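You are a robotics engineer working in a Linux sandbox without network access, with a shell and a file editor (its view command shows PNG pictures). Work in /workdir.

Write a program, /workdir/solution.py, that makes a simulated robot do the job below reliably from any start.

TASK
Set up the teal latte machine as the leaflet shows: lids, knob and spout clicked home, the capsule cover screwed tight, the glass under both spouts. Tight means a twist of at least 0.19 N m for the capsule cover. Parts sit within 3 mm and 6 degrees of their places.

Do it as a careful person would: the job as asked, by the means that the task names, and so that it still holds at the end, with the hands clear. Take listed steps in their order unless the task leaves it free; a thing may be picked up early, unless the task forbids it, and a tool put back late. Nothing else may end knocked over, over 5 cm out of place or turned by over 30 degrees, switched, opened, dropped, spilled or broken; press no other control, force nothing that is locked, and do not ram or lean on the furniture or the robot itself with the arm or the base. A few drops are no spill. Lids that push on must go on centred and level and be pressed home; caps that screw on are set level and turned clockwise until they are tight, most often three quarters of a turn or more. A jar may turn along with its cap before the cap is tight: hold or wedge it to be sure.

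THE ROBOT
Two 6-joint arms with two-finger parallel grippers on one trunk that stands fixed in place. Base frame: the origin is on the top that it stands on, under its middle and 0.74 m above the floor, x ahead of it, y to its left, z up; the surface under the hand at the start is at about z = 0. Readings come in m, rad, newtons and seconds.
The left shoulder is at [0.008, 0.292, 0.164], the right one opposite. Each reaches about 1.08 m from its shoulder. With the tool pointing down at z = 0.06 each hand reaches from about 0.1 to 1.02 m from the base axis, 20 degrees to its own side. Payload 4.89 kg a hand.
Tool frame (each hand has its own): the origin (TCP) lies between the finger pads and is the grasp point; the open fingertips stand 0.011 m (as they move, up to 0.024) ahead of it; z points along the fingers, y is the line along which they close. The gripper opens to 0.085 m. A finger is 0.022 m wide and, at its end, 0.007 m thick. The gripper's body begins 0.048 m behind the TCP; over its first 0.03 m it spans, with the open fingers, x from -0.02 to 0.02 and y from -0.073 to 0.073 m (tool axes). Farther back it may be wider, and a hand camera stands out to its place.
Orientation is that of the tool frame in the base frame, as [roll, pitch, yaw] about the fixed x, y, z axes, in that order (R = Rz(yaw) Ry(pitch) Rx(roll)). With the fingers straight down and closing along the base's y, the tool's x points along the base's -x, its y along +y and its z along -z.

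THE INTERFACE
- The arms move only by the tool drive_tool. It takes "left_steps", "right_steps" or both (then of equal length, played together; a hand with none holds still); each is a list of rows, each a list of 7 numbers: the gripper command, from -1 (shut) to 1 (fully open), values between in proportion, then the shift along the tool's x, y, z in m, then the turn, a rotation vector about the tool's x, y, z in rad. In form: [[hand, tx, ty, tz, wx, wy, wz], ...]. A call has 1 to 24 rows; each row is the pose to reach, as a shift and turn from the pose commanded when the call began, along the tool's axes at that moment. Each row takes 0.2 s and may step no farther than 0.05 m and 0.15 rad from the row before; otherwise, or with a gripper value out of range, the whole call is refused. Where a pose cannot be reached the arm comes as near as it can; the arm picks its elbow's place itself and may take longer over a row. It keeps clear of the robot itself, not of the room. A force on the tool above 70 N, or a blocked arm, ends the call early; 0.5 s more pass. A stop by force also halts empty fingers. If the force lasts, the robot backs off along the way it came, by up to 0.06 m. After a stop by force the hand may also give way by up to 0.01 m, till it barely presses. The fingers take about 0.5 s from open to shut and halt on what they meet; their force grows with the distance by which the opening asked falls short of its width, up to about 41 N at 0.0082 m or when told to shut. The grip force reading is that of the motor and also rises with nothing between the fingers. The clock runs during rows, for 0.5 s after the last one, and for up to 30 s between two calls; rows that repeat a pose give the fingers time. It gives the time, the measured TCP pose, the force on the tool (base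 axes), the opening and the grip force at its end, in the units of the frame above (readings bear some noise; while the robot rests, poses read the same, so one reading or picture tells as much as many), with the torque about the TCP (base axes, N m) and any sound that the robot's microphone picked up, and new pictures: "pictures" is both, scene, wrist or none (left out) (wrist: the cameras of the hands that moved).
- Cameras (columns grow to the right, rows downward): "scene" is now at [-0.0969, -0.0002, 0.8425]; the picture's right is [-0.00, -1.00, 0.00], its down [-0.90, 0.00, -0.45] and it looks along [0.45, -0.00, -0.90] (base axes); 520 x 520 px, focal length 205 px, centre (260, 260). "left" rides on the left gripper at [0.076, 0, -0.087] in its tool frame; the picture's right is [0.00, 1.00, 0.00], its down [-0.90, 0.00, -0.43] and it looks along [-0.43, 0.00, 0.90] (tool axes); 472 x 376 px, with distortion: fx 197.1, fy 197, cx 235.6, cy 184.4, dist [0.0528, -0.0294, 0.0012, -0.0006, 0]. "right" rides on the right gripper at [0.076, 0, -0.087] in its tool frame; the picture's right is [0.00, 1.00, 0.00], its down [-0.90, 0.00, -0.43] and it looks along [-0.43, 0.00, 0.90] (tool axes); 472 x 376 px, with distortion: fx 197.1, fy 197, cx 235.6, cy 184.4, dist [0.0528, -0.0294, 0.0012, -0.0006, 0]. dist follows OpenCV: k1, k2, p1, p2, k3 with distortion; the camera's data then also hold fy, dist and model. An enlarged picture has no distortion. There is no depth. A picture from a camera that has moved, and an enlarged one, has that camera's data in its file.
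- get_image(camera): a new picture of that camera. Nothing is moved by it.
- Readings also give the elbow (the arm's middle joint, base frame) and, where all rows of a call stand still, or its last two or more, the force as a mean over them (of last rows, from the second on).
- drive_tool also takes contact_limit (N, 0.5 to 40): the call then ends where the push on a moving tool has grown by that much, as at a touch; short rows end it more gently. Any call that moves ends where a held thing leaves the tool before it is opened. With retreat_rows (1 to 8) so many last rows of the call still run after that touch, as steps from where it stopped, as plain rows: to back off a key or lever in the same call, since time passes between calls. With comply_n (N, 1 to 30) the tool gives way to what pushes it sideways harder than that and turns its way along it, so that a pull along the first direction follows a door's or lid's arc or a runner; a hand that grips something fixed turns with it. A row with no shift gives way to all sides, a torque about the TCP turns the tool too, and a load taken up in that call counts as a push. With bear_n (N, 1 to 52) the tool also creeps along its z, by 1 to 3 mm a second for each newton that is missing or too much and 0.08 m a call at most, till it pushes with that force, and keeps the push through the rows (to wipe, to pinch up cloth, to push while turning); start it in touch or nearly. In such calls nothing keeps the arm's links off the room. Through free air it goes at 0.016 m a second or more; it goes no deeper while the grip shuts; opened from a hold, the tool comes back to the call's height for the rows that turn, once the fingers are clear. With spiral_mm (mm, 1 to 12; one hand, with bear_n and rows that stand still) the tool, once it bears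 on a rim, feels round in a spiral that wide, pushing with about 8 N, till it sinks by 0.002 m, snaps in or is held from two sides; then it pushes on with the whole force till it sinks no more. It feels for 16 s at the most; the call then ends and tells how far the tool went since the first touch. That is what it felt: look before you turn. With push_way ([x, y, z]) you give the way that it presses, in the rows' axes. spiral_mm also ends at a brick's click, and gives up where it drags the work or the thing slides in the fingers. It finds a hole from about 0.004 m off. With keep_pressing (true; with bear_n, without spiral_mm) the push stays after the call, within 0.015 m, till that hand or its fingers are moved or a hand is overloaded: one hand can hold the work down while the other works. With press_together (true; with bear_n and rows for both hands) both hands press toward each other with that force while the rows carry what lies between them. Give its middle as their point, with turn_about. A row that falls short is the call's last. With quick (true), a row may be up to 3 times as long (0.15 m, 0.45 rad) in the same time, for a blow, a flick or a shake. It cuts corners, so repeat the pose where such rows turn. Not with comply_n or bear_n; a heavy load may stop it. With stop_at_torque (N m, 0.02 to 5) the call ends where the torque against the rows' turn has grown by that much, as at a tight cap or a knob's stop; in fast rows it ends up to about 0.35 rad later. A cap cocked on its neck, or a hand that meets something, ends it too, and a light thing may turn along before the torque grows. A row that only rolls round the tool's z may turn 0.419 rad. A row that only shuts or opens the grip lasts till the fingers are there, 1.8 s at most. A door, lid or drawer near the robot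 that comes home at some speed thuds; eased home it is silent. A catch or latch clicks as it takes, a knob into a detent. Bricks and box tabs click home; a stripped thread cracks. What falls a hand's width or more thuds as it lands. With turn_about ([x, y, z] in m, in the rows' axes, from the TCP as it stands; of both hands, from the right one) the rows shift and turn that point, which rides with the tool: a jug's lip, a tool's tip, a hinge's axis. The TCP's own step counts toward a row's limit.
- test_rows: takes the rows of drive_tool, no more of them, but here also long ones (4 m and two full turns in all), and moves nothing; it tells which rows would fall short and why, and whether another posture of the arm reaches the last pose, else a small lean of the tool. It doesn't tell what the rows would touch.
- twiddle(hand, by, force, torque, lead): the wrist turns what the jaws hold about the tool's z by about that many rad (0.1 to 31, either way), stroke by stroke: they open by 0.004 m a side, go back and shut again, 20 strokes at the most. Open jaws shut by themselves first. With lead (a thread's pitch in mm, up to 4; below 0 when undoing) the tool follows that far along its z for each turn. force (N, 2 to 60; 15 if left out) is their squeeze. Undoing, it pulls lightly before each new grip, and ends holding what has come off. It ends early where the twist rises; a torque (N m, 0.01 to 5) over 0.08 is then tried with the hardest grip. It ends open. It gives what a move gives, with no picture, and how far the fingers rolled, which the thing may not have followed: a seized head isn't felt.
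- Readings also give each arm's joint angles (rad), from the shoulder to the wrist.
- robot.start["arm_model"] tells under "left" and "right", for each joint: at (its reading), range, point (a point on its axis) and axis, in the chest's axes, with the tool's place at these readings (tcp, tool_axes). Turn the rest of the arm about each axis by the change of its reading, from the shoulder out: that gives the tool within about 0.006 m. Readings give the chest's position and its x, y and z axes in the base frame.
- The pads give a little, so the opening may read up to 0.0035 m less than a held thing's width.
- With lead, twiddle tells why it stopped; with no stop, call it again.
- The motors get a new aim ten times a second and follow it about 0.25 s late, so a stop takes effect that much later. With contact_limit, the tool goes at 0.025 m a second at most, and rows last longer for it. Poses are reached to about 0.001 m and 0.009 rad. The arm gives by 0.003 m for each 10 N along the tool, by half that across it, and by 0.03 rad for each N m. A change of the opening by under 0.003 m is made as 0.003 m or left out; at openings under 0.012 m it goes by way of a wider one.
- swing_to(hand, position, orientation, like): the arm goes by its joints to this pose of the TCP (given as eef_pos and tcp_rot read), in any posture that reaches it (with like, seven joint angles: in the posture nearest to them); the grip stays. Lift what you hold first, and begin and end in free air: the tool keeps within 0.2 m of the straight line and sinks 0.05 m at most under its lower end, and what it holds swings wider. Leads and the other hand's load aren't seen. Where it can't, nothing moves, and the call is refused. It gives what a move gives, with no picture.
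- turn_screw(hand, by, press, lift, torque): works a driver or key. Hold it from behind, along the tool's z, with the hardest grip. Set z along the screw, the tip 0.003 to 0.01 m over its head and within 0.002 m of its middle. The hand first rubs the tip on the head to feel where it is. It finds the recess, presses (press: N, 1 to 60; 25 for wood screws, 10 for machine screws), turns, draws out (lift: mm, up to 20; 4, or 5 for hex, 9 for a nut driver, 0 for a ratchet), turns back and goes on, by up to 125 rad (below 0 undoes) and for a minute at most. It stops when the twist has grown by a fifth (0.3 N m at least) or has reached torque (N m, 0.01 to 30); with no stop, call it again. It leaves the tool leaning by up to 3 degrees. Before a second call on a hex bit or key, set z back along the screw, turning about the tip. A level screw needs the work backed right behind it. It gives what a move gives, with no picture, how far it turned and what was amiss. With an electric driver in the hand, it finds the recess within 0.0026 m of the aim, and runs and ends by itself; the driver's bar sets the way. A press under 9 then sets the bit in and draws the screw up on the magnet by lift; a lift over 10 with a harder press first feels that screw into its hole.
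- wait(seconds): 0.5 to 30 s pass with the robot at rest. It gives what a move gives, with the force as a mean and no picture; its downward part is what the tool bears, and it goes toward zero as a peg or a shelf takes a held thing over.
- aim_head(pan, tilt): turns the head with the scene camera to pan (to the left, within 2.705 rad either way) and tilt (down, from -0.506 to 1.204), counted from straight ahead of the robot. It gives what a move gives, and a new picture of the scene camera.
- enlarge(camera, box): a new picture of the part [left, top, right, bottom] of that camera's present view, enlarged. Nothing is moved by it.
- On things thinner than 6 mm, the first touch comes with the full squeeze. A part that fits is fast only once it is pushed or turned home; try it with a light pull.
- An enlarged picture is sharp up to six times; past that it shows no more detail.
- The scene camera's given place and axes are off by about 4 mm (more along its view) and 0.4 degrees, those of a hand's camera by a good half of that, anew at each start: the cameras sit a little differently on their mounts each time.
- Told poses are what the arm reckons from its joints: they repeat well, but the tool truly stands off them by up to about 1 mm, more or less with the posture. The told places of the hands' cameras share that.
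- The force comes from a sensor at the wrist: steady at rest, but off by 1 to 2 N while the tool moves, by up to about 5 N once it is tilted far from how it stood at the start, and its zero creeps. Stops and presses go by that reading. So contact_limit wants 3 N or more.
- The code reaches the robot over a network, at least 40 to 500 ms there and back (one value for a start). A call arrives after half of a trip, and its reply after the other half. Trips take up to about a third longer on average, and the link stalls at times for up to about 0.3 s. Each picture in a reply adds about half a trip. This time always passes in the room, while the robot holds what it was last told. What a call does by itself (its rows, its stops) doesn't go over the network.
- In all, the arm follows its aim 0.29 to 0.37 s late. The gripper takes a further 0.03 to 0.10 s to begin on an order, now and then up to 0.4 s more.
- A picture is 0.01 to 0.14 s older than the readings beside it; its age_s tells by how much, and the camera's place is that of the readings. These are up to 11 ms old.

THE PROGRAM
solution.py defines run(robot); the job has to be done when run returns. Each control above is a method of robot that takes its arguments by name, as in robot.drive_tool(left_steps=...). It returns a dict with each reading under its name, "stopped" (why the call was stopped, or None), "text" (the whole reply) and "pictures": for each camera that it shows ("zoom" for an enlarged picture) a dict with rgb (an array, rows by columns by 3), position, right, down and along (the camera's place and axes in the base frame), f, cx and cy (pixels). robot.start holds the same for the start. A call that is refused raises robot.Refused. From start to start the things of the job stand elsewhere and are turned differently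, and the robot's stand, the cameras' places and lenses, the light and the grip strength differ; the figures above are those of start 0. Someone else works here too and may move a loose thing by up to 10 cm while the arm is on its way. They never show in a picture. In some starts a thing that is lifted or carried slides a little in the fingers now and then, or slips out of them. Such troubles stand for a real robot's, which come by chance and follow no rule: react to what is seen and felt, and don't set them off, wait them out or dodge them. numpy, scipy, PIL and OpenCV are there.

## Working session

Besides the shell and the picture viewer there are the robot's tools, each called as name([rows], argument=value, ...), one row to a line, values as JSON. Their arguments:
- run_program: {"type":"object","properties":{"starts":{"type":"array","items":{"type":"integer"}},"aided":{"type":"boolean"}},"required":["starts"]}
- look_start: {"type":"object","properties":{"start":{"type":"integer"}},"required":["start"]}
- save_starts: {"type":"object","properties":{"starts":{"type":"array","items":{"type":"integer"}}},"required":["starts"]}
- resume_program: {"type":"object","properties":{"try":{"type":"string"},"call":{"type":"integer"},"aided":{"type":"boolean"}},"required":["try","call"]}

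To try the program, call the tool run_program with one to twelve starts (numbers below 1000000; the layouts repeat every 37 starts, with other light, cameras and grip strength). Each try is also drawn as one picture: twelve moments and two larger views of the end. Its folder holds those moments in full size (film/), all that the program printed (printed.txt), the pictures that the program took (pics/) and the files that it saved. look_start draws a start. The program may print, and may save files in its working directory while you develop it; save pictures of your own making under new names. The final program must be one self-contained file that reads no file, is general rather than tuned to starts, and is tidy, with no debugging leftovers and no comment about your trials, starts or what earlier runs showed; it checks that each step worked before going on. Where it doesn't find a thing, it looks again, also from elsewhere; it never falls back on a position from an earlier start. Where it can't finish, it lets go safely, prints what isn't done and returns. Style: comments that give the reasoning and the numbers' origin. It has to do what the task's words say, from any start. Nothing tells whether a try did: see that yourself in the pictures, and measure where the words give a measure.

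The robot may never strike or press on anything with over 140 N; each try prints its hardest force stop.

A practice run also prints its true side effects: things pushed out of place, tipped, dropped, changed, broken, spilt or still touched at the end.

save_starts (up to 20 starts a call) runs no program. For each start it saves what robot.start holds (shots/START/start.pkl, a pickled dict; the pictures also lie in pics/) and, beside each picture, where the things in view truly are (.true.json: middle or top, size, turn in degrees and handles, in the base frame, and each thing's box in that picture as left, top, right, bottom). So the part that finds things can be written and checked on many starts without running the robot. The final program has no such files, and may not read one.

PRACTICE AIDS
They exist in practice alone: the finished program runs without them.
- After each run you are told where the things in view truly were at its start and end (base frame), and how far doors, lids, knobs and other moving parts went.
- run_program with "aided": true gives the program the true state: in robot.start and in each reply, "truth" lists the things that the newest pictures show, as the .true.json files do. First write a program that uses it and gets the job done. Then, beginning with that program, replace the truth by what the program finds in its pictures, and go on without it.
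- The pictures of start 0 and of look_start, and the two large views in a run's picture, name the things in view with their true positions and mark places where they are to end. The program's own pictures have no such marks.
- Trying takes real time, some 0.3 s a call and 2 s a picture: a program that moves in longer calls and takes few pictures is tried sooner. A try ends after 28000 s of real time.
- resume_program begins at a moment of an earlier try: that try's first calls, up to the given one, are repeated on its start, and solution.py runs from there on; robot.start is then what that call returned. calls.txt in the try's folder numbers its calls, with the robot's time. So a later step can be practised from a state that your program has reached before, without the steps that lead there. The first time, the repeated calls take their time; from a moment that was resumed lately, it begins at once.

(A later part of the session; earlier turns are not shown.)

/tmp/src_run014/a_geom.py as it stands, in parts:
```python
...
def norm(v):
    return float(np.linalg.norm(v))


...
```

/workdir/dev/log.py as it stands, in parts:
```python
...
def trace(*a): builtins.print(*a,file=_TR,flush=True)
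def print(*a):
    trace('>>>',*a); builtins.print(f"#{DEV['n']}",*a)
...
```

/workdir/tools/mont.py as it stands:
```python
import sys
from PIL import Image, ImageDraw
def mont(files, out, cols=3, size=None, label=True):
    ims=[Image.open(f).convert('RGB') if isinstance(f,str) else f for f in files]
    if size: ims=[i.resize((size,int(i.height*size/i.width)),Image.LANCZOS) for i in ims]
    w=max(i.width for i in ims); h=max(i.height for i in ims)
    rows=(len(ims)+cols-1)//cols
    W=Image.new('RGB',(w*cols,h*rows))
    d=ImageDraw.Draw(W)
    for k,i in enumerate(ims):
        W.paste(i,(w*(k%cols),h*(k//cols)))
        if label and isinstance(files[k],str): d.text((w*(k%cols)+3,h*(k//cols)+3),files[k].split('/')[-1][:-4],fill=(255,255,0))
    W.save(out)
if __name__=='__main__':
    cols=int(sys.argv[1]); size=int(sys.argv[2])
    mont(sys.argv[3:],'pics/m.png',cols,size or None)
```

View /workdir/pics/m.png

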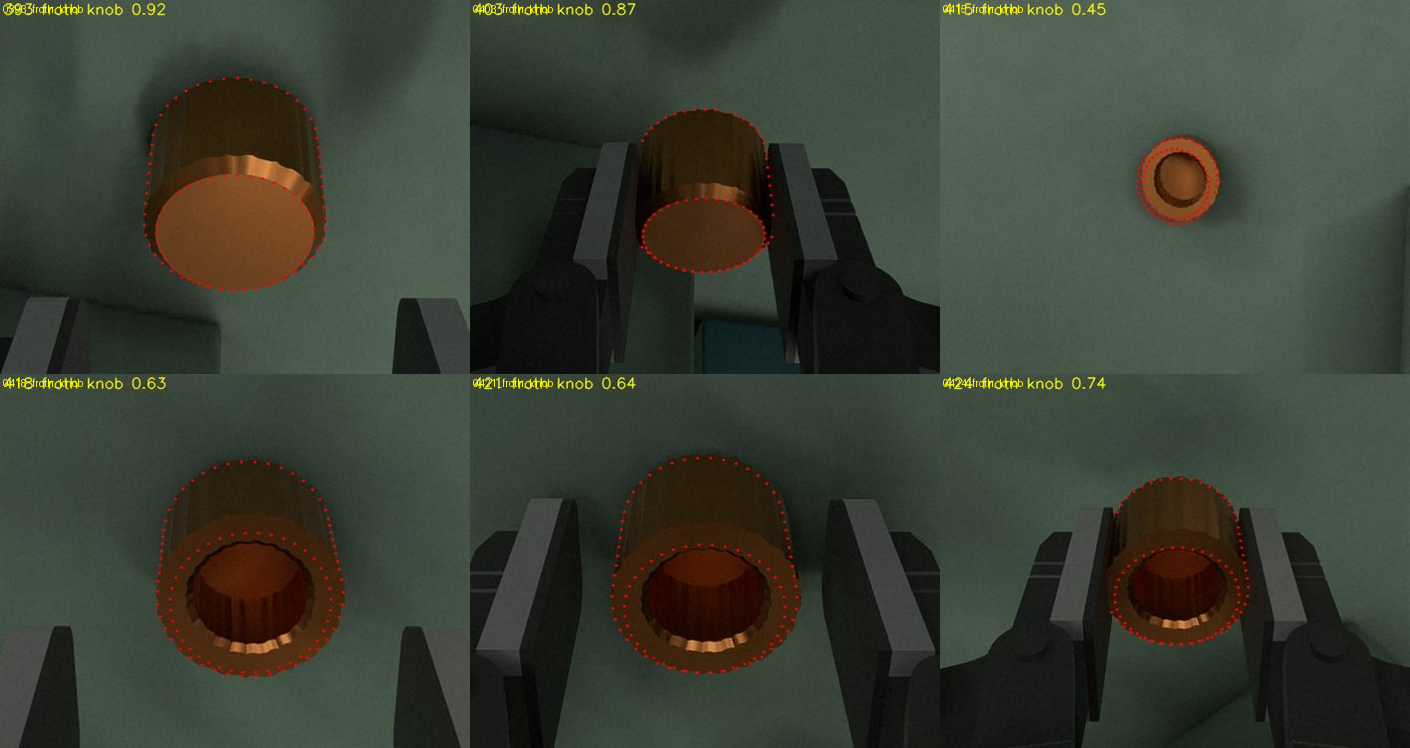

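```bash
cd /workdir; for d in runs/009* runs/01[0-4]*; do grep -H "left the tool" $d/trace.txt $d/printed.txt 2>/dev/null | cut -c1-170 | head -3; grep -H "slipped" $d/printed.txt | cut -c1-140; done; ls runs/009_start38; sed -n 1,12p runs/014_start82/calls.txt | cut -c1-250
```

```text
runs/009_start38/printed.txt:    #321 t=602 drive_tool right p=[ 343.  -416.1   67.5] F=[ 0.4 -0.5 -0.1] M=[0.06 0.04 0.  ] w=18.5 ff=0.0 stopped in row 7 (right hand): t
runs/009_start38/printed.txt:the froth knob has slipped out of the fingers.
runs/013_start74/trace.txt:    #172 t=336 drive_tool left p=[464.3 208.5 185.1] F=[-0.6  0.3 -0.2] M=[-0.04 -0.05  0.04] w=1.1 ff=0.1 heard: thud | stopped in row 13 (lef
runs/013_start74/trace.txt:    #294 t=569 drive_tool right p=[337.1 142.5 224. ] F=[ 0.6  0.4 -0.2] M=[-0.05  0.09  0.  ] w=1.7 ff=0.0 heard: thud, thud | stopped in row 
runs/013_start74/printed.txt:#172 Trouble: the tank lid has slipped out of the fingers.
runs/013_start74/printed.txt:#294 Trouble: the tank lid has slipped out of the fingers.
runs/013_start84/trace.txt:    #155 t=285 drive_tool left p=[506.3 302.6 272.5] F=[-0.4 -0.5  0. ] M=[ 0.06 -0.06 -0.02] w=2.3 ff=0.1 heard: thud | stopped in row 11 (lef
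runs/013_start84/printed.txt:#155 Trouble: the tank lid has slipped out of the fingers.
runs/014_start74/trace.txt:    #453 t=774 drive_tool right p=[409.8 -60.8 220.4] F=[ 0.1  0.4 -0.2] M=[-0.07  0.02  0.03] w=22.4 ff=0.1 stopped in row 1 (right hand): the
runs/014_start74/printed.txt:#453 Trouble: the capsule has slipped out of the fingers.
runs/014_start80/trace.txt:    #188 t=370 drive_tool left p=[477.  435.9 187. ] F=[-0.3  0.3  0.6] M=[-0.05 -0.04  0.  ] w=2.9 ff=0.2 stopped in row 6 (left hand): the he
runs/014_start80/printed.txt:#188 Trouble: the tank lid has slipped out of the fingers.
runs/014_start81/trace.txt:    #380 t=810 drive_tool right p=[ 459.4 -288.2  122.5] F=[ 0.4  0.1 -0.4] M=[-0.04  0.07  0.02] w=45.3 ff=0.0 stopped in row 5 (right hand): 
runs/014_start81/printed.txt:#380 Trouble: the frothing lid has slipped out of the fingers.
runs/014_start82/trace.txt:    #404 t=767 drive_tool right p=[ 395.1 -243.6  168.7] F=[ 0.3 -1.2 -0.8] M=[0.19 0.09 0.07] w=18.3 ff=0.0 heard: thud | stopped in row 10 (r
runs/014_start82/printed.txt:#404 Trouble: the froth knob has slipped out of the fingers.
calls.txt
film
film.png
fits
log.pkl
pics
printed.txt
solution.py
1 0.1 s enlarge
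2 4.8 s enlarge
3 5.1 s enlarge
4 5.3 s enlarge
5 5.6 s enlarge
6 5.8 s enlarge
7 6.1 s enlarge
8 19.7 s drive_tool
9 22.5 s drive_tool
10 22.7 s enlarge
11 27.1 s drive_tool
12 27.3 s enlarge
```

```bash
cd /workdir; python3 - <<'E'
import glob,re
import numpy as np
for f in sorted(glob.glob('runs/01[34]*/trace.txt')):
    out=[]
    for l in open(f):
        m=re.search(r'#(\d+) measure_load (.*) met ([\d.]+) moved \[(.*?)\] \[(.*?)\](?: vs truth \[(.*?)\] (\S+))?',l)
        if m:
            d=np.array(m[4].split(),float); r=np.array(m[5].split(),float); t=np.array((m[6] or '0 0 0').split(),float)
            if np.linalg.norm(d)>2 or np.abs(r).max()>2 or np.linalg.norm(t)>2.8 or abs(float(m[7] or 0))>2.5 or float(m[3])<.55: out.append(f"   #{m[1]} {m[2]} met {m[3]} moved {d} {r} err {t} {m[7]}")
        if 'slipped' in l: out.append('   '+l.strip())
    print(f[5:16],len(out)); print('\n'.join(out[:7]))
E
```

```text
013_start74 4
   #69 drip tray met 0.83 moved [0.38 0.35 0.02] [ 0.01  0.01 -0.11] err [1.42 0.88 2.46] -0.1
   >>> Trouble: the tank lid has slipped out of the fingers.
   #194 tank lid met 0.83 moved [-0.06  0.05 -4.99] [-0.    0.6   0.05] err [-0.16  0.64  1.31] -0.3
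   >>> Trouble: the tank lid has slipped out of the fingers.
013_start75 0

013_start76 2
   #85 drip tray met 0.80 moved [-0.18 -0.2   0.52] [-0.13 -0.07 -0.17] err [-0.41  2.33  1.95] -0.4
   #88 drip tray met 0.72 moved [-0.21  0.13 -0.25] [ 0.01 -0.09  0.07] err [-2.68 -0.23  1.16] 0.4
013_start77 3
   #244 milk container met 0.48 moved [-0.1  -0.33  0.03] [ 0.03 -0.03 -0.05] err [-1.42 -0.42  0.83] 0.3
   #347 frothing lid met 0.49 moved [-0.66 -0.    0.03] [0.02 0.03 0.14] err [-0.43  0.32  1.82] -179.6
   #350 frothing lid met 0.49 moved [ 0.06 -0.01  0.2 ] [0.04 0.01 0.02] err [-0.37 -0.59  0.83] -179.8
013_start78 1
   #190 tank lid met 0.60 moved [-1.19  0.53 -0.44] [ 0.13  1.38 -0.04] err [-0.32 -0.87  5.  ] -0.0
013_start79 0

013_start80 0

013_start81 12
   #99 drip grid met 0.57 moved [-0.05  0.01 -0.25] [-0.2  -0.   -0.02] err [-0.55  0.17  5.47] 0.4
   #132 water tank met 0.82 moved [ 0.31  0.8  -4.77] [0.1  0.34 0.04] err [0.44 1.36 0.6 ] -0.3
   #223 tank lid met 0.27 moved [-0.01 -6.18  0.79] [-0.02  0.9  -0.03] err [  0.31 -17.6   38.58] -1.1
   #234 tank lid met 0.35 moved [  0.6  -12.94  -6.92] [ 0.06 -0.45  0.12] err [  1.24 -24.31  30.87] -0.6
   #244 tank lid met 0.35 moved [  0.24 -12.1   -6.97] [-0.    1.   -0.03] err [  0.3  -22.96  30.83] -1.7
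   #251 tank lid met 0.35 moved [  0.14 -12.2   -6.42] [-0.01  0.9  -0.1 ] err [  0.2  -23.06  31.37] -1.8
   #257 tank lid met 0.36 moved [  0.25 -12.05  -6.97] [-0.    1.18 -0.03] err [  0.31 -22.91  30.83] -1.7
013_start82 4
   #61 drip tray met 0.71 moved [ 0.64 -1.37 -1.33] [-1.3   0.06  0.03] err [ 0.82 -0.68 -0.38] -0.6
   #132 drip grid met 0.58 moved [-7.82 -0.29 -1.6 ] [-0.38 -0.02  0.03] err [-7.12  0.13  2.58] -0.3
   #143 drip grid met 0.80 moved [7.83 0.24 0.71] [-1.48  0.02  0.04] err [0.13 0.02 1.35] -0.5
   #256 capsule met 0.83 moved [ 1.89 -1.23 -1.9 ] [-0.96 -1.66 -0.  ] err [ 0.99 -0.53 -1.74] 0.0
013_start83 0

013_start84 3
   #124 water tank met 0.69 moved [-0.18 -0.13 -4.25] [-0.03  0.07 -0.46] err [-0.63 -0.73  0.65] -0.8
   >>> Trouble: the tank lid has slipped out of the fingers.
   #284 milk container met 0.61 moved [ 0.26 -0.09 -2.33] [-0.36 -0.04  0.26] err [1.35 0.25 0.19] 0.3
013_start85 1
   #196 tank lid met 0.84 moved [ 1.28 -2.39  0.72] [-0.02 -0.79 -0.05] err [-0.11 -0.08  1.19] 0.1
014_start74 33
   #106 drip tray met 0.78 moved [ 0.01 -0.04  0.05] [-0.    0.01 -0.05] err [0.9  0.13 2.75] -0.3
   #119 drip tray met 0.78 moved [-0.01 -0.01  0.02] [-0.01  0.03 -0.01] err [ 0.56 -0.31  2.79] -0.3
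   #127 drip tray met 0.73 moved [-0.03 -0.11  0.08] [-0.   -0.01 -0.11] err [0.78 0.01 2.78] -0.5
   #146 drip tray met 0.81 moved [ 0.02  0.05 -0.14] [-0.04  0.03  0.  ] err [0.69 0.35 2.78] -0.6
   #175 drip tray met 0.75 moved [ 0.   -0.05  0.1 ] [ 0.    0.02 -0.07] err [ 1.19 -0.12  2.54] -0.0
   #191 drip tray met 0.78 moved [-0.36  0.1  -3.46] [-0.43  0.06 -0.11] err [0.15 0.37 3.2 ] -0.3
   #221 drip tray met 0.79 moved [-0.01  0.04 -0.04] [-0.01  0.06  0.03] err [0.86 0.04 2.75] 0.5
014_start75 0

014_start76 1
   #94 drip tray met 0.73 moved [-0.25  0.   -0.24] [-0.04 -0.02 -0.  ] err [-3.02 -0.47  1.35] -0.2
014_start77 1
   #247 milk container met 0.53 moved [-0.25  0.19 -0.08] [-0.08 -0.02 -0.08] err [-0.08  0.66  0.38] -0.7
014_start78 1
   #203 tank lid met 0.53 moved [-1.11  1.1   1.56] [ 0.06 -0.91 -0.14] err [-0.1   0.27  6.12] 0.1
014_start79 2
   #248 milk container met 0.66 moved [3.19 0.08 0.39] [-0.1   1.8   0.05] err [4.05 0.48 0.22] -0.3
   #250 milk container met 0.73 moved [ 0.87 -3.05 -0.04] [ 0.46 -1.18  0.23] err [ 0.28 -1.53  1.45] -0.0
014_start80 3
   >>> Trouble: the tank lid has slipped out of the fingers.
   #216 tank lid met 0.94 moved [ 0.05  0.67 -3.8 ] [-0.01  0.78 -0.04] err [-0.44  0.26  1.55] -0.1
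   #409 milk spout met 0.89 moved [ 0.05 -1.68 -1.72] [-0.04  1.53  0.06] err [ 0.67 -0.34 -1.7 ] 0.2
014_start81 23
   #165 drip grid met 0.57 moved [ 3.91  0.1  -2.82] [-1.32  0.09 -0.08] err [5.5  0.65 4.39] -0.1
   #173 drip grid met 0.84 moved [ 18.08   0.76 -13.14] [-0.01  0.03 -0.02] err [20.01  0.78 -8.03] -0.5
   #181 drip grid met 0.66 moved [ 0.17 -0.01  0.22] [-0.53  0.04 -0.02] err [ 1.99 -0.35  6.13] -0.6
   #189 drip grid met 0.73 moved [ 19.11   0.76 -10.05] [-0.29  0.01 -0.01] err [20.97  0.58 -4.2 ] -0.4
   #194 drip grid met 0.75 moved [ 9.93  0.36 -5.93] [-1.07 -0.01  0.01] err [11.4   0.03 -0.43] -0.7
   #202 drip grid met 0.75 moved [12.62  0.41 -6.59] [-0.55 -0.04  0.02] err [15.01  0.28 -1.9 ] 0.1
   #261 tank lid met 0.87 moved [ 0.02  0.22 -3.97] [-0.01  0.32 -0.07] err [-0.2   0.03  1.14] -0.8
014_start82 52
   #61 drip tray met 0.63 moved [ 0.37 -0.62 -3.45] [-0.45  0.11  0.03] err [ 1.33 -1.28 -2.45] 0.3
   #131 drip grid met 0.79 moved [-0.63  0.05 -0.42] [-2.06  0.03  0.03] err [-0.24  0.13  1.86] -0.1
   #287 capsule cover met 0.65 moved [-0.04 -0.06  0.09] [-0.06  0.02  0.02] err [ 0.36 -0.38 -0.8 ] -5.0
   >>> Trouble: the froth knob has slipped out of the fingers.
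   #594 froth knob met 0.73 moved [-0.04  0.02  0.  ] [-0.01  0.01 -0.  ] err [-0.24 -0.93  2.67] -0.0
   #626 froth knob met 0.71 moved [-0.02  0.01  0.01] [-0.01  0.01  0.  ] err [-0.3  -0.73  2.69] 0.0
   #654 froth knob met 0.72 moved [-0. -0.  0.] [-0.01  0.01  0.  ] err [ 0.26 -1.07  2.59] -0.0
014_start83 11
   #256 milk container met 0.50 moved [ 0.2  -0.1   0.21] [-0.02 -0.07  0.01] err [ 0.16 -0.04  0.66] 0.1
   #320 suction tube met 0.81 moved [-1.77 -1.7   2.56] [-0.22 -0.19  0.  ] err [-2.45 -2.41  2.11] -0.0
   #346 suction tube met 0.62 moved [ 0.06 -0.09  0.06] [ 0.01 -0.03  0.  ] err [-1.22 -2.03  2.11] -0.0
   #362 suction tube met 0.63 moved [ 0.02 -0.07  0.01] [ 0.   -0.02  0.  ] err [-1.74 -1.54  1.85] 0.0
   #426 milk spout met 0.83 moved [-0.26  0.21 -0.18] [-0.03 -0.    0.28] err [-1.33 -1.89 -2.47] -0.2
   #434 milk spout met 0.80 moved [-0.01  0.02 -0.05] [ 0.03  0.01 -0.03] err [-0.61 -2.34 -2.27] -1.0
   #438 milk spout met 0.82 moved [ 0.02  0.02 -0.04] [0.02 0.01 0.02] err [-0.79 -2.42 -2.31] -1.0
014_start84 4
   #94 drip grid met 0.79 moved [-0.53  0.02 -0.53] [-2.2   0.04 -0.  ] err [-0.54  0.25  2.08] 0.5
   #148 tank lid met 0.75 moved [ 0.71 -0.71 -9.76] [ 0.04 -1.73 -0.  ] err [ 0.94 -1.15  0.82] -0.5
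   #244 milk container met 0.54 moved [0.2  0.09 0.03] [-0.07 -0.1   0.2 ] err [-0.06 -0.13  0.05] 0.3
   #365 milk spout met 0.83 moved [ 0.18 -3.06 -3.93] [-0.03  1.18  0.13] err [-0.99 -3.68 -5.34] -1.0
014_start85 1
   #128 drip grid met 0.78 moved [-1.    1.79  0.  ] [ 0.39 -0.06  0.  ] err [-0.88  0.89  0.46] -0.8
```

```bash
cd /workdir; sed -n '/== take drip tray/,/== put drip grid/p' runs/014_start74/trace.txt | cut -c1-200 | awk 'NR<34 || NR>86' | head -80
```

```text
#56 t=116 == take drip tray [left cost 7.0 tilt -24 w 56]
    #62 measure drip tray met 0.84 moved [ 1.14 -0.24  0.82] [-0.    0.01  0.02] vs truth [0.92 1.33 2.13] -0.3
    #65 measure drip tray met 0.85 moved [0.36 0.22 0.1 ] [-0.01  0.01  0.07] vs truth [1.28 1.55 2.23] -0.2
    #72 measure_load drip tray met 0.84 moved [ 0.88  0.45 -0.14] [-0.03 -0.03  0.1 ] vs truth [0.57 1.01 2.22] -0.6
#72 t=149 == put drip tray [left cost 7.0 tilt -24 w 56]
    #74 measure_load drip tray met 0.82 moved [ 0.13 -0.14  0.14] [0.01 0.01 0.02] vs truth [0.88 0.28 2.39] 0.3
    #75 measure_seat machine met 0.45 moved [ 0.92  0.25 -0.15] [ 0.01  0.01 -0.51] vs truth [ 1.05  0.45 -0.38] -0.5
    #75 measure_seat machine socket met 0.40 moved [-0.06 -0.05  0.  ] [ 0.    0.   -0.01] vs truth [ 0.99  0.4  -0.38] -0.5
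    #81 t=169 drive_tool left p=[264.7 -54.6  38.4] F=[-1.3 -0.2  1.4] M=[-0.06 -0.12 -0.02] w=56.0 ff=37.2 stopped in row 18 (left hand): TOUCH
    #82 measure_load drip tray met 0.81 moved [-0.04 -0.01  0.1 ] [-0.01  0.04 -0.01] vs truth [1.06 0.12 2.25] -0.2
    #89 t=184 drive_tool left p=[264.6 -54.4  38.3] F=[-0.7 -0.1  0.9] M=[-0.04 -0.04  0.  ] w=56.0 ff=37.5 stopped in row 19 (left hand): TOUCH
    #90 measure_load drip tray met 0.79 moved [-0.01 -0.06  0.1 ] [ 0.01  0.04 -0.04] vs truth [ 1.09 -0.11  2.48] 0.3
    #97 t=198 drive_tool left p=[265.2 -54.2  38.5] F=[-1.3  0.   0.7] M=[-0.04 -0.14 -0.01] w=56.0 ff=37.5 stopped in row 18 (left hand): TOUCH
    #98 measure_load drip tray met 0.79 moved [-0.02 -0.01  0.02] [-0.    0.03  0.  ] vs truth [0.57 0.14 2.55] -0.3
    #105 t=213 drive_tool left p=[265.4 -54.3  38.5] F=[-0.9 -0.4  0.8] M=[-0.01 -0.07  0.  ] w=56.0 ff=37.7 stopped in row 18 (left hand): TOUCH
    #106 measure_load drip tray met 0.78 moved [ 0.01 -0.04  0.05] [-0.    0.01 -0.05] vs truth [0.9  0.13 2.75] -0.3
    #110 t=223 drive_tool left p=[264.8 -54.   38.3] F=[-1.1 -0.3  1.1] M=[-0.01 -0.09  0.01] w=56.0 ff=37.7 stopped in row 18 (left hand): TOUCH
    #111 measure_load drip tray met 0.79 moved [ 0.    0.01 -0.01] [-0.01  0.04 -0.01] vs truth [1.14 0.26 2.35] 0.4
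    #118 t=238 drive_tool left p=[264.  -54.6  38.4] F=[-0.7 -0.2  0.8] M=[-0.05 -0.04  0.  ] w=56.0 ff=37.5 stopped in row 18 (left hand): TOUCH
    #119 measure_load drip tray met 0.78 moved [-0.01 -0.01  0.02] [-0.01  0.03 -0.01] vs truth [ 0.56 -0.31  2.79] -0.3
    #126 t=252 drive_tool left p=[264.4 -55.1  38.5] F=[-1.2 -0.1  1.4] M=[ 0.   -0.12  0.01] w=56.0 ff=37.6 stopped in row 18 (left hand): TOUCH
    #127 measure_load drip tray met 0.73 moved [-0.03 -0.11  0.08] [-0.   -0.01 -0.11] vs truth [0.78 0.01 2.78] -0.5
    #130 t=261 drive_tool left p=[264.6 -55.3  38.3] F=[-1.3  0.3  1.8] M=[-0.09 -0.07 -0.02] w=56.0 ff=37.5 stopped in row 18 (left hand): TOUCH
    #131 measure_load drip tray met 0.72 moved [ 0.01  0.   -0.02] [-0.01 -0.01 -0.04] vs truth [1.02 0.15 2.55] -0.5
    #138 t=276 drive_tool left p=[265.5 -54.2  38.4] F=[-1.5 -0.1  1.1] M=[-0.06 -0.14  0.  ] w=56.0 ff=38.2 stopped in row 18 (left hand): TOUCH
    #139 measure_load drip tray met 0.78 moved [ 0.01  0.05 -0.02] [-0.02  0.03  0.05] vs truth [ 0.87 -0.03  2.6 ] -0.5
    #145 t=286 drive_tool left p=[266.2 -54.   56.6] F=[-1.5 -0.6 -0.1] M=[-0.15 -0.1  -0.05] w=56.0 ff=36.7 stopped in row 5 (left hand): TOUCH
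    #146 measure_load drip tray met 0.81 moved [ 0.02  0.05 -0.14] [-0.04  0.03  0.  ] vs truth [0.69 0.35 2.78] -0.6
    #153 t=298 drive_tool left p=[265.6 -51.9  58.5] F=[-1.2 -0.1  1.7] M=[ 0.   -0.06  0.02] w=56.0 ff=37.4 stopped in row 4 (left hand): TOUCH
    #154 measure_load drip tray met 0.80 moved [-0.01  0.04 -0.07] [-0.03  0.02 -0.01] vs truth [1.02 0.44 2.53] -0.5
    #161 t=308 drive_tool left p=[264.1 -52.2  58.4] F=[-1.4  0.1  1.1] M=[-0.04 -0.13 -0.01] w=56.0 ff=37.3 stopped in row 4 (left hand): TOUCH
    #162 measure_load drip tray met 0.82 moved [-0.01  0.   -0.01] [-0.02  0.02 -0.03] vs truth [1.44 0.27 2.31] -0.4
    #166 t=318 drive_tool left p=[263.6 -53.9  38.3] F=[-0.8 -0.1  0.9] M=[-0.05 -0.06 -0.01] w=56.0 ff=37.3 stopped in row 18 (left hand): TOUCH
    drip tray: load - goal [0.1  0.15 1.98] F=[-1.1  0.   1.3]
#320 t=562 == finish left drip tray 
#320 t=562 == slide_tray left
    #324 t=575 drive_tool left p=[275.2 -56.4  40.2] F=[-2.1  0.3  1.3] M=[-0.07 -0.09 -0.01] w=0.0 ff=35.6 stopped in row 19 (left hand): TOUCH
    #328 check drip tray met 0.72 moved [-0.48  0.94  0.26] [ 0.07  0.1  -0.04] vs truth [0.55 1.51 1.21] -0.5
    #329 review right machine met 0.74 moved 0.4 
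    #330 review right frothing lid met 0.92 moved 1.2 
    #331 review left capsule cover met 0.90 moved 1.7 
    #332 review right drying block met 0.87 moved 1.2 
    #333 review right glass met 0.54 moved 2.2 
    #334 review right milk container met 0.71 moved 3.5 
    #335 review scene froth knob met 0.80 moved 1.4 
    #336 review scene capsule met 0.84 moved 2.1 
#336 t=580 == take drip grid [left cost 7.5 tilt 26 w 56]
    #340 measure drip grid met 0.93 moved [0.29 0.26 1.05] [ 0.2  -0.    0.03] vs truth [0.22 0.91 0.07] -0.0
    #343 measure drip grid met 0.89 moved [0.3  0.01 0.14] [ 0.09 -0.01 -0.11] vs truth [0.52 0.93 0.21] -0.1
    #346 measure_load drip grid met 0.84 moved [-0.04 -0.25  0.35] [ 0.08 -0.16 -0.01] vs truth [0.01 0.52 0.76] 0.5
#346 t=605 == put drip grid [left cost 7.5 tilt 26 w 56]
```

```bash
cd /workdir; for f in runs/01[34]*/trace.txt; do echo "-- $f"; grep "== take\|== put\|TRUTH MOVED\|== lose\|== calib" $f | grep -B1 "TRUTH MOVED" | cut -c1-170 | head -8; done 2>/dev/null | grep -B1 -v "^--"; sed -n '/== take water tank/,$p' runs/014_start81/trace.txt | grep -v "review\|stops so far" | head -5 | cut -c1-200
```

```text
-- runs/013_start74/trace.txt
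#69 t=151 == put drip tray [left cost 7.0 tilt -24 w 56]
>>> TRUTH MOVED small drip tray [0.302, -0.058, 0.02] -> [0.328, -0.06, 0.02] tilt 0
-- runs/013_start75/trace.txt
#63 t=149 == put drip tray [left cost 4.5 tilt 12 w 56]
>>> TRUTH MOVED small drip tray [0.328, -0.018, 0.02] -> [0.352, -0.018, 0.02] tilt 0
-- runs/013_start76/trace.txt
#85 t=200 == put drip tray [left cost 5.2 tilt 12 w 56]
>>> TRUTH MOVED small drip tray [0.288, 0.033, 0.02] -> [0.312, 0.033, 0.02] tilt 0
-- runs/013_start77/trace.txt
#57 t=133 == put drip tray [left cost 4.9 tilt 12 w 56]
>>> TRUTH MOVED small drip tray [0.303, 0.085, 0.02] -> [0.328, 0.084, 0.02] tilt 0
--
#259 t=545 == take frothing lid [right cost 1.6 tilt 0 w 55]
>>> TRUTH MOVED frothing lid [0.386, -0.233, 0.015] -> [0.444, -0.208, 0.015] tilt 0
>>> TRUTH MOVED frothing lid [0.444, -0.208, 0.015] -> [0.475, -0.195, 0.015] tilt 0
--
#306 t=632 == put frothing lid [left cost 2.0 tilt 0 w 55]
-- runs/013_start78/trace.txt
#73 t=162 == put drip tray [left cost 4.6 tilt 12 w 56]
>>> TRUTH MOVED small drip tray [0.277, 0.08, 0.02] -> [0.3, 0.08, 0.02] tilt 0
-- runs/013_start79/trace.txt
#54 t=126 == put drip tray [left cost 5.7 tilt 12 w 56]
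>>> TRUTH MOVED small drip tray [0.338, 0.066, 0.02] -> [0.363, 0.067, 0.02] tilt 0
-- runs/013_start80/trace.txt
#82 t=181 == put drip tray [left cost 5.7 tilt 28 w 56]
>>> TRUTH MOVED small drip tray [0.326, 0.08, 0.02] -> [0.35, 0.08, 0.02] tilt 0
-- runs/013_start81/trace.txt
#56 t=149 == put drip tray [right cost 4.7 tilt 12 w 56]
>>> TRUTH MOVED small drip tray [0.317, 0.025, 0.02] -> [0.34, 0.025, 0.02] tilt 0
--
#194 t=406 == put tank lid [right cost 1.6 tilt 0 w 12]
>>> TRUTH MOVED leaflet [0.623, -0.024, 0.233] -> [0.631, -0.024, 0.233] tilt 0
-- runs/013_start82/trace.txt
#87 t=190 == put drip tray [right cost 6.9 tilt -24 w 56]
>>> TRUTH MOVED small drip tray [0.235, -0.021, 0.02] -> [0.261, -0.019, 0.02] tilt 0
--
#386 t=727 == lose machine 
>>> TRUTH MOVED leaflet [0.519, -0.027, 0.233] -> [0.531, -0.021, 0.233] tilt 0
-- runs/013_start83/trace.txt
#52 t=111 == put drip tray [right cost 4.2 tilt 12 w 56]
>>> TRUTH MOVED small drip tray [0.353, -0.069, 0.02] -> [0.376, -0.068, 0.02] tilt 0
-- runs/013_start84/trace.txt
#56 t=125 == put drip tray [right cost 4.8 tilt 20 w 56]
>>> TRUTH MOVED small drip tray [0.282, -0.012, 0.02] -> [0.306, -0.012, 0.02] tilt 0
-- runs/013_start85/trace.txt
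#92 t=180 == put drip tray [left cost 4.4 tilt 12 w 56]
>>> TRUTH MOVED small drip tray [0.338, 0.095, 0.02] -> [0.361, 0.096, 0.02] tilt 0
--
#221 t=384 == lose machine 
>>> TRUTH MOVED leaflet [0.624, 0.08, 0.233] -> [0.639, 0.078, 0.233] tilt 0
>>> TRUTH MOVED suction tube [0.328, -0.203, 0.069] -> [0.232, -0.22, 0.015] tilt 96
>>> TRUTH MOVED milk spout [0.317, -0.132, 0.038] -> [0.248, -0.14, 0.006] tilt 90
>>> TRUTH MOVED drying block [0.321, -0.157, 0.018] -> [0.281, -0.16, 0.02] tilt 91
--
-- runs/014_start81/trace.txt
#45 t=116 == take drip tray [right cost 4.7 tilt 12 w 56]
>>> TRUTH MOVED teal latte machine [0.385, 0.027, 0.092] -> [0.338, 0.016, 0.092] tilt 0
#57 t=147 == put drip tray [right cost 4.7 tilt 12 w 56]
>>> TRUTH MOVED teal latte machine [0.338, 0.016, 0.092] -> [0.337, 0.008, 0.092] tilt 0
>>> TRUTH MOVED teal latte machine [0.337, 0.008, 0.092] -> [0.358, -0.015, 0.092] tilt 0
>>> TRUTH MOVED suction tube [0.271, -0.247, 0.069] -> [0.278, -0.288, 0.069] tilt 4
>>> TRUTH MOVED drying block [0.271, -0.2, 0.018] -> [0.28, -0.238, 0.018] tilt 0
#210 t=437 == take water tank [left cost 1.3 tilt 0 w 54]
    #214 measure water tank met 0.90 moved [-1.31 -0.19  1.75] [ 0.03 -0.14 -0.04] vs truth [ 0.33  0.31 -0.42] -0.2
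    #217 measure water tank met 0.81 moved [-0.19 -0.29  0.36] [ 0.   -0.02  0.04] vs truth [ 0.14  0.02 -0.06] -0.1
    #223 measure_load water tank met 0.76 moved [ 0.01 -0.01  0.11] [ 0.04 -0.03  0.06] vs truth [-0.55 -0.49  0.56] 0.4
#223 t=467 == put water tank [left cost 1.3 tilt 0 w 54]
```

```bash
cd /workdir; cat runs/014_start81/printed.txt | cut -c1-200; grep -v "review.*[0-9] $" runs/014_start81/trace.txt | sed -n '/== take drip tray/,/== take drip grid/p' | cut -c1-210 | head -60
```

```text
#47 TRUTH MOVED teal latte machine [0.385, 0.027, 0.092] -> [0.338, 0.016, 0.092] tilt 0
#58 TRUTH MOVED teal latte machine [0.338, 0.016, 0.092] -> [0.337, 0.008, 0.092] tilt 0
#59 TRUTH MOVED teal latte machine [0.337, 0.008, 0.092] -> [0.358, -0.015, 0.092] tilt 0
#59 TRUTH MOVED suction tube [0.271, -0.247, 0.069] -> [0.278, -0.288, 0.069] tilt 4
#59 TRUTH MOVED drying block [0.271, -0.2, 0.018] -> [0.28, -0.238, 0.018] tilt 0
#61 Trouble: the machine does not show where it was.
#81 Trouble: no room to push the drip tray in.
#380 Trouble: the frothing lid has slipped out of the fingers.
#437 Trouble: the suction tube does not sit in the fingers as it was taken.
#443 Trouble: the suction tube does not sit in the fingers as it was taken.
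#447 Trouble: the suction tube does not sit in the fingers as it was taken.
#451 Trouble: the suction tube does not sit in the fingers as it was taken.
#455 Trouble: the suction tube does not sit in the fingers as it was taken.
#459 Trouble: the suction tube does not sit in the fingers as it was taken.
#463 Trouble: the suction tube does not sit in the fingers as it was taken.
#467 Trouble: the suction tube does not sit in the fingers as it was taken.
#471 Trouble: the suction tube does not sit in the fingers as it was taken.
#475 Trouble: the suction tube does not sit in the fingers as it was taken.
#479 Trouble: the suction tube does not sit in the fingers as it was taken.
#483 Trouble: the suction tube does not sit in the fingers as it was taken.
#487 Trouble: the suction tube does not sit in the fingers as it was taken.
#491 Trouble: the suction tube does not sit in the fingers as it was taken.
#491 Giving up: the suction tube could not be fitted.
#495 TRUTH MOVED suction tube [0.38, -0.241, 0.063] -> [0.445, -0.258, 0.006] tilt 88
#496 Not fitted: suction tube, froth knob, milk spout, glass.
off: 5
calls 497 time 974 cpu 94
#45 t=116 == take drip tray [right cost 4.7 tilt 12 w 56]
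>>> TRUTH MOVED teal latte machine [0.385, 0.027, 0.092] -> [0.338, 0.016, 0.092] tilt 0
    #50 measure drip tray met 0.77 moved [ 0.88  0.21 -0.04] [-0.01 -0.   -0.59] vs truth [0.78 0.59 0.71] -0.2
    #53 measure drip tray met 0.79 moved [ 0.05 -0.06  0.02] [-0.04 -0.   -0.03] vs truth [0.83 0.53 0.73] -0.2
    #57 measure_load drip tray met 0.73 moved [ 0.15 -0.01 -0.2 ] [-0.05 -0.03  0.04] vs truth [0.31 0.61 0.97] -0.7
#57 t=147 == put drip tray [right cost 4.7 tilt 12 w 56]
>>> TRUTH MOVED teal latte machine [0.338, 0.016, 0.092] -> [0.337, 0.008, 0.092] tilt 0
>>> TRUTH MOVED teal latte machine [0.337, 0.008, 0.092] -> [0.358, -0.015, 0.092] tilt 0
>>> TRUTH MOVED suction tube [0.271, -0.247, 0.069] -> [0.278, -0.288, 0.069] tilt 4
>>> TRUTH MOVED drying block [0.271, -0.2, 0.018] -> [0.28, -0.238, 0.018] tilt 0
    #60 measure_load drip tray met 0.73 moved [0.41 0.42 0.4 ] [1.06 0.01 0.37] vs truth [-0.13 -0.17  0.8 ] -0.6
#61 t=157 == lose machine 
    #61 measure_seat machine met 0.04 moved [-0.06 -0.16  0.  ] [-0.   -0.    0.06] vs truth [27.72 42.33 -0.09] -2.1
>>> Trouble: the machine does not show where it was.
#61 t=157 == back_off
    #67 identify machine -> 0.60 machine [358.44 -15.21  -0.25] lean 0 vs truth [ 0.44 -0.21 -0.25] 0.5
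#67 t=163 == go_and_see left machine  
    #70 identify machine -> 0.63 machine [357.44 -15.15   0.62] lean 0 vs truth [-0.56 -0.15  0.62] 0.6
#70 t=178 == put drip tray [right cost 4.7 tilt 12 w 56]
    #72 measure_load drip tray met 0.64 moved [-0.06 -0.18  0.01] [ 0.08  0.07 -0.15] vs truth [-0.93 -0.19  1.94] -1.3
    #73 measure_seat machine met 0.53 moved [-0.28  0.34  0.  ] [-0.   -0.   -0.03] vs truth [-0.84  0.19  0.63] 0.5
    #73 measure_seat machine socket met 0.56 moved [ 0.09 -0.03  0.  ] [-0. -0.  0.] vs truth [-0.74  0.16  0.63] 0.5
    #79 t=203 drive_tool right p=[253.3 -22.5  37.3] F=[-0.5  0.4  0.8] M=[-0.07 -0.1  -0.02] w=56.4 ff=33.6 stopped in row 21 (right hand): TOUCH
    drip tray: load - goal [ 0.51 -0.11  0.2 ] F=[-0.5  0.4  0.8]
#81 t=208 == finish right drip tray 
#81 t=208 == slide_tray right
>>> Trouble: no room to push the drip tray in.
#81 t=208 == back_off
    #90 review right drying block met 0.18 moved 3.4 DOUBT
#90 t=212 == lose drying block 
#94 t=226 == tiles
    #100 search 3 things, 7 views, 3.4 s
        0.71 drying block [ 279.98 -238.52    0.  ] lean 0 vs truth [-0.02 -0.52  0.  ] 0.1
        0.71 drying block [ 279.93 -238.48    0.  ] lean 0 vs truth [-0.07 -0.48  0.  ] 0.1
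        0.71 drying block [ 279.93 -238.48    0.  ] lean 0 vs truth [-0.07 -0.48  0.  ] 0.1
        0.71 drying block [ 279.93 -238.48    0.  ] lean 0 vs truth [-0.07 -0.48  0.  ] 0.1
        0.50 drying block [ 277.02 -283.31    0.  ] lean 0 vs truth [ -2.98 -45.31   0.  ] -179.6
        0.37 drying block [ 284.01 -156.29    0.  ] lean 0 vs truth [ 4.01 81.71  0.  ] -178.6
        0.37 drying block [ 278.38 -264.93    0.  ] lean 0 vs truth [ -1.62 -26.93   0.  ] -0.4
        0.36 drying block [ 279.67 -237.9     0.  ] lean 0 vs truth [-0.33  0.1   0.  ] -174.6
        0.32 drying block [ 279.75 -230.82    0.  ] lean 0 vs truth [-0.25  7.18  0.  ] -174.3
        0.31 drying block [ 296.21 -239.56    0.  ] lean 0 vs truth [16.21 -1.56  0.  ] -0.0
        0.31 drying block [ 275.08 -236.18    0.  ] lean 0 vs truth [-4.92  1.82  0.  ] -179.8
    #101 identify drying block -> 0.72 drying block [ 280.67 -237.78    0.01] lean 0 vs truth [0.67 0.22 0.01] 0.1
#101 t=226 == go_and_see right suction tube  
    #103 identify suction tube -> 0.67 suction tube [ 278.69 -293.51    6.  ] lean 0 vs truth [ 0.69 -5.51 -0.  ] -0.0
#103 t=238 == go_and_see right milk spout  
    #105 identify milk spout -> 0.64 milk spout [ 280.73 -237.22   23.99] lean 2 vs truth [ 0.46 -0.53 -0.29] -0.6
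#105 t=242 == detour drip tray
#105 t=242 == take capsule cover [left cost 2.1 tilt 0 w 55 BENCH]
    #109 measure capsule cover met 0.74 moved [-1.62  1.43 -0.07] [ 0.02 -0.    0.41] vs truth [-0.3   0.09 -0.96] 0.3
    #112 measure capsule cover met 0.79 moved [-0.04 -0.05  0.54] [-0.01  0.01 -0.76] vs truth [-0.35  0.04 -0.42] -0.4
    #117 measure_load capsule cover met 0.78 moved [-0.27 -0.15 -0.26] [-0.01  0.01  0.09] vs truth [-0.68  0.52  0.13] -0.3
#117 t=273 == set_down left 
    #119 t=284 drive_tool left p=[360.5 380.4  31.6] F=[ 0.3 -0.9  1.5] M=[ 0.18  0.02 -0.01] w=54.2 ff=31.0 stopped in row 17 (left hand): TOUCH
#132 t=288 == finish left drip tray 
#132 t=288 == slide_tray left
    #137 t=312 drive_tool left p=[259.5 -22.1  41.1] F=[-2.3 -0.9 -0.4] M=[ 0.09 -0.19  0.08] w=0.0 ff=30.4 stopped in row 19 (left hand): TOUCH
    #141 check drip tray met 0.71 moved [-0.31  1.03  0.42] [ 0.09  0.02 -0.08] vs truth [-0.67  0.91  1.16] 0.5
#147 t=318 == take drip grid [right cost 3.2 tilt 26 w 56]
```

```bash
cd /workdir; grep -v "review.*[0-9] $" runs/014_start74/trace.txt | sed -n '/== take suction tube/,$p' | grep -v "drive_tool.*[0-9] stops so far" | cut -c1-300 | head -75
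```

```text
#562 t=1006 == take suction tube [right cost 1.6 tilt 0 w 16]
    #566 measure suction tube met 0.82 moved [-0.01  0.44  0.28] [0.02 0.27 0.09] vs truth [ 0.02 -0.85  0.04] 0.0
    #569 measure suction tube met 0.84 moved [-0.38  0.2   0.41] [-0.1   0.1   0.16] vs truth [-0.37 -0.65  0.45] -0.0
    #573 measure_load suction tube met 0.75 moved [0.1  0.16 0.11] [0.04 0.07 0.  ] vs truth [ 0.55 -0.77  0.08] 0.0
#573 t=1026 == put suction tube [right cost 1.6 tilt 0 w 16]
    #575 measure_load suction tube met 0.65 moved [-2.31 -1.96  2.27] [-0.15  0.64 -0.  ] vs truth [-1.96 -1.32  2.34] 0.0
    #576 measure_seat frothing lid met 0.91 moved [ 0.33 -0.01  0.24] [0.   0.02 0.25] vs truth [0.09 0.55 1.07] 0.3
    #576 measure_seat frothing lid socket met 0.94 moved [-0.03 -0.02  0.  ] [ 0.  0. -0.] vs truth [0.06 0.53 1.07] 0.3
    #580 t=1041 drive_tool right p=[ 326.2 -166.1  268.3] F=[ 0.2 -0.9  0.7] M=[0.11 0.04 0.02] w=16.0 ff=35.9 stopped in row 6 (right hand): TOUCH
    #581 measure_load suction tube met 0.57 moved [ 0.14 -0.14  0.03] [-0.05 -0.01  0.  ] vs truth [-1.75 -1.25  2.46] 0.0
    #591 t=1069 drive_tool right p=[ 326.7 -165.4  157.7] F=[-0.5 -0.6  0.5] M=[0.04 0.05 0.02] w=16.0 ff=35.8 stopped in row 7 (right hand): TOUCH
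    suction tube: load - goal [0.75 1.09 1.79] F=[-0.5 -0.6  0.5]
#593 t=1073 == finish right suction tube 
    #594 check suction tube met 0.72 moved [-0.03  0.37  0.19] [-0.35  0.13  0.  ] vs truth [-0.98 -1.3   1.25] -0.0
#597 t=1073 == take froth knob [left cost 4.2 tilt 15 w 28]
    #602 measure froth knob met 0.91 moved [0.33 1.97 0.47] [-0.02  0.    0.15] vs truth [1.12 1.23 0.4 ] 0.0
    #605 measure froth knob met 0.94 moved [0.17 0.59 0.62] [-0.03  0.01 -0.04] vs truth [1.29 1.81 1.02] 0.0
    #608 measure_load froth knob met 0.93 moved [ 0.32 -0.13  0.  ] [-0.04  0.02  0.01] vs truth [1.41 1.69 0.52] 0.0
#608 t=1100 == put froth knob [left cost 4.2 tilt 15 w 28]
    #610 measure_load froth knob met 0.94 moved [ 0.09  2.15 -0.94] [ 1.14 -0.31 -0.  ] vs truth [1.05 1.63 1.07] -0.0
#611 t=1106 == lose machine 
    #611 measure_seat suction tube met 0.11 moved [ 0.04 -0.25  0.05] [-0.    0.01 -0.  ] vs truth [-1.28 -1.94  0.87] 0.0
>>> Trouble: the suction tube does not show where it was.
#611 t=1106 == back_off
#613 t=1106 == go_and_see right machine  
    #616 identify machine -> 0.48 machine [373.78 -60.72  -0.49] lean 0 vs truth [-0.22  0.28 -0.49] -0.1
#616 t=1117 == put froth knob [left cost 4.2 tilt 15 w 28]
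    #617 t=1124 drive_tool left p=[ 375.2 -112.6  341.3] F=[1.5 3.  1.7] M=[-0.25  0.12  0.03] w=27.2 ff=35.6 left hand out of reach, approached as far as the arm can: row 18 (row 18: the arm would meet the other arm; short by 0.019 m and 0.052 rad) | stops so far: 1, the hardest at 73 N | stopped i
>>> Trouble: the left hand was stopped in row 19 (left hand): the force on the tool passed its limit at 73 N (the readings are from after the stop) (hand on the other arm).
#617 t=1124 == back_off
#621 t=1130 == set_down left 
>>> Trouble: the left hand was stopped in row 9 (left hand): the force on the tool changed by as much as was asked.
#622 t=1142 == back_off
#626 t=1150 == set_down left 
#634 t=1173 == take froth knob [right cost 2.4 tilt 0 w 28]
    #638 measure froth knob met 0.86 moved [ 0.38 -2.58  0.2 ] [ 0.    0.   -0.08] vs truth [-0.33  0.44  0.2 ] 0.0
    #641 measure froth knob met 0.86 moved [-0.34 -0.16  0.35] [0.   0.01 0.06] vs truth [-0.67  0.28  0.56] -0.0
    #644 measure_load froth knob met 0.88 moved [0.07 0.15 0.08] [0.01 0.01 0.  ] vs truth [-0.6   0.14  1.14] 0.0
#644 t=1237 == put froth knob [right cost 2.4 tilt 0 w 28]
    #646 measure_load froth knob met 0.91 moved [ 0.06 -0.02  0.1 ] [ 0.02  0.02 -0.  ] vs truth [-0.22 -0.16  0.34] -0.0
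    #647 measure_seat suction tube met 0.63 moved [0.28 0.72 0.08] [-0.01 -0.02  0.  ] vs truth [-0.65 -0.77  0.63] -0.0
    #647 measure_seat suction tube socket met 0.62 moved [0.15 0.09 0.  ] [-0. -0. -0.] vs truth [-0.5  -0.68  0.63] 0.0
    froth knob: load - goal [0.17 0.11 1.31] F=[ 0.  -0.9  1. ]
#655 t=1269 == finish right froth knob 
#655 t=1269 == press_with_fingertips right froth knob
    #664 t=1286 drive_tool right p=[ 325.8 -165.6  176.6] F=[-4.8 -4.3 33.7] M=[-0.04  0.17  0.02] w=0.0 ff=33.4 heard: snap | stops so far: 1, the hardest at 73 N
    #668 check froth knob met 0.84 moved [ 0.24 -0.36  0.07] [0.03 0.23 0.  ] vs truth [0.4  0.19 0.7 ] 0.0
#670 t=1292 == take milk spout [left cost 2.9 tilt 0 w 16]
    #675 measure milk spout met 0.87 moved [ 0.44  0.75 -0.04] [ 0.13  0.05 -0.1 ] vs truth [ 1.34 -0.24 -0.6 ] 0.1
    #678 measure milk spout met 0.85 moved [-0.07  0.66  0.01] [-0.03  0.26 -0.38] vs truth [ 1.28  0.42 -0.59] -0.3
    #683 measure_load milk spout met 0.78 moved [ 0.33 -2.08 -1.68] [-0.03  0.6   0.32] vs truth [ 0.78 -1.11 -2.56] -0.8
#683 t=1358 == put milk spout [left cost 2.9 tilt 0 w 16]
    #685 measure_load milk spout met 0.44 moved [ 0.05 -3.81 -3.9 ] [ 0.    0.18 -0.03] vs truth [ 0.77 -2.59 -4.96] -4.4
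>>> Trouble: the milk spout does not sit in the fingers as it was taken.
#685 t=1370 == back_off
#688 t=1375 == put milk spout [left cost 2.9 tilt 0 w 16]
    #690 measure_load milk spout met 0.36 moved [ 0.13 -0.11  0.12] [ 0.    0.   -0.01] vs truth [ 0.84  0.85 -1.04] -4.9
>>> Trouble: the milk spout does not sit in the fingers as it was taken.
#690 t=1380 == back_off
#693 t=1385 == put milk spout [left cost 2.9 tilt 0 w 16]
    #695 measure_load milk spout met 0.38 moved [ 0.14 -0.12  0.14] [ 0.    0.   -0.02] vs truth [ 0.25  1.34 -0.62] -4.9
>>> Trouble: the milk spout does not sit in the fingers as it was taken.
#695 t=1390 == back_off
#698 t=1394 == put milk spout [left cost 2.9 tilt 0 w 16]
    #700 measure_load milk spout met 0.47 moved [ 0.27 -2.09 -2.09] [ 0.03  0.58 -0.12] vs truth [ 0.23 -0.54 -3.05] -5.3
    #701 measure_seat frothing lid met 0.88 moved [1.33 2.23 0.04] [-0.01 -0.02 -0.11] vs truth [1.14 1.13 0.55] -0.2
    #701 measure_seat frothing lid socket met 0.97 moved [ 0.15 -0.07  0.  ] [-0.  0. -0.] vs truth [1.29 1.06 0.55] -0.2
    #708 measure_load milk spout met 0.50 moved [ 0.12 -0.03  0.03] [ 0.03  0.01 -0.14] vs truth [ 0.9  -0.93 -3.28] -5.6
    #713 measure_load milk spout met 0.47 moved [-0.04  0.    0.01] [ 0.    0.01 -0.01] vs truth [ 0.78 -1.53 -3.27] -5.2
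    #721 measure_load milk spout met 0.49 moved [ 0.   -0.   -0.01] [ 0.    0.01 -0.01] vs truth [ 0.55 -1.45 -3.67] -5.1
    #729 measure_load milk spout met 0.48 moved [-0.01  0.02  0.02] [0.   0.01 0.01] vs truth [ 0.95 -1.4  -3.16] -5.1
    #737 measure_load milk spout met 0.50 moved [-0.01  0.02  0.01] [0.   0.01 0.02] vs truth [ 0.41 -1.18 -3.24] -6.1
    #743 measure_load milk spout met 0.47 moved [ 0. -0.  0.] [-0.01  0.01  0.04] vs truth [ 0.72 -0.88 -3.22] -5.5
    milk spout: load - goal [-0.66 -0.93 -1.77] F=[-0.4  0.   1.2]
    #753 t=1485 drive_tool left p=[ 311.7 -122.5  157.3] F=[-3.  -0.6 19.1] M=[-0.06  0.    0.01] w=16.0 ff=37.2 heard: snap | stops so far: 1, the hardest at 73 N
```

```bash
cd /workdir; R=runs/014_start74/fits; python3 tools/mont.py 3 470 $R/0611* $R/0647_suction_tube.jpg $R/0575* $R/0685* $R/0075_machine.jpg runs/014_start78/fits/0203*
```

```text
(no output)
```

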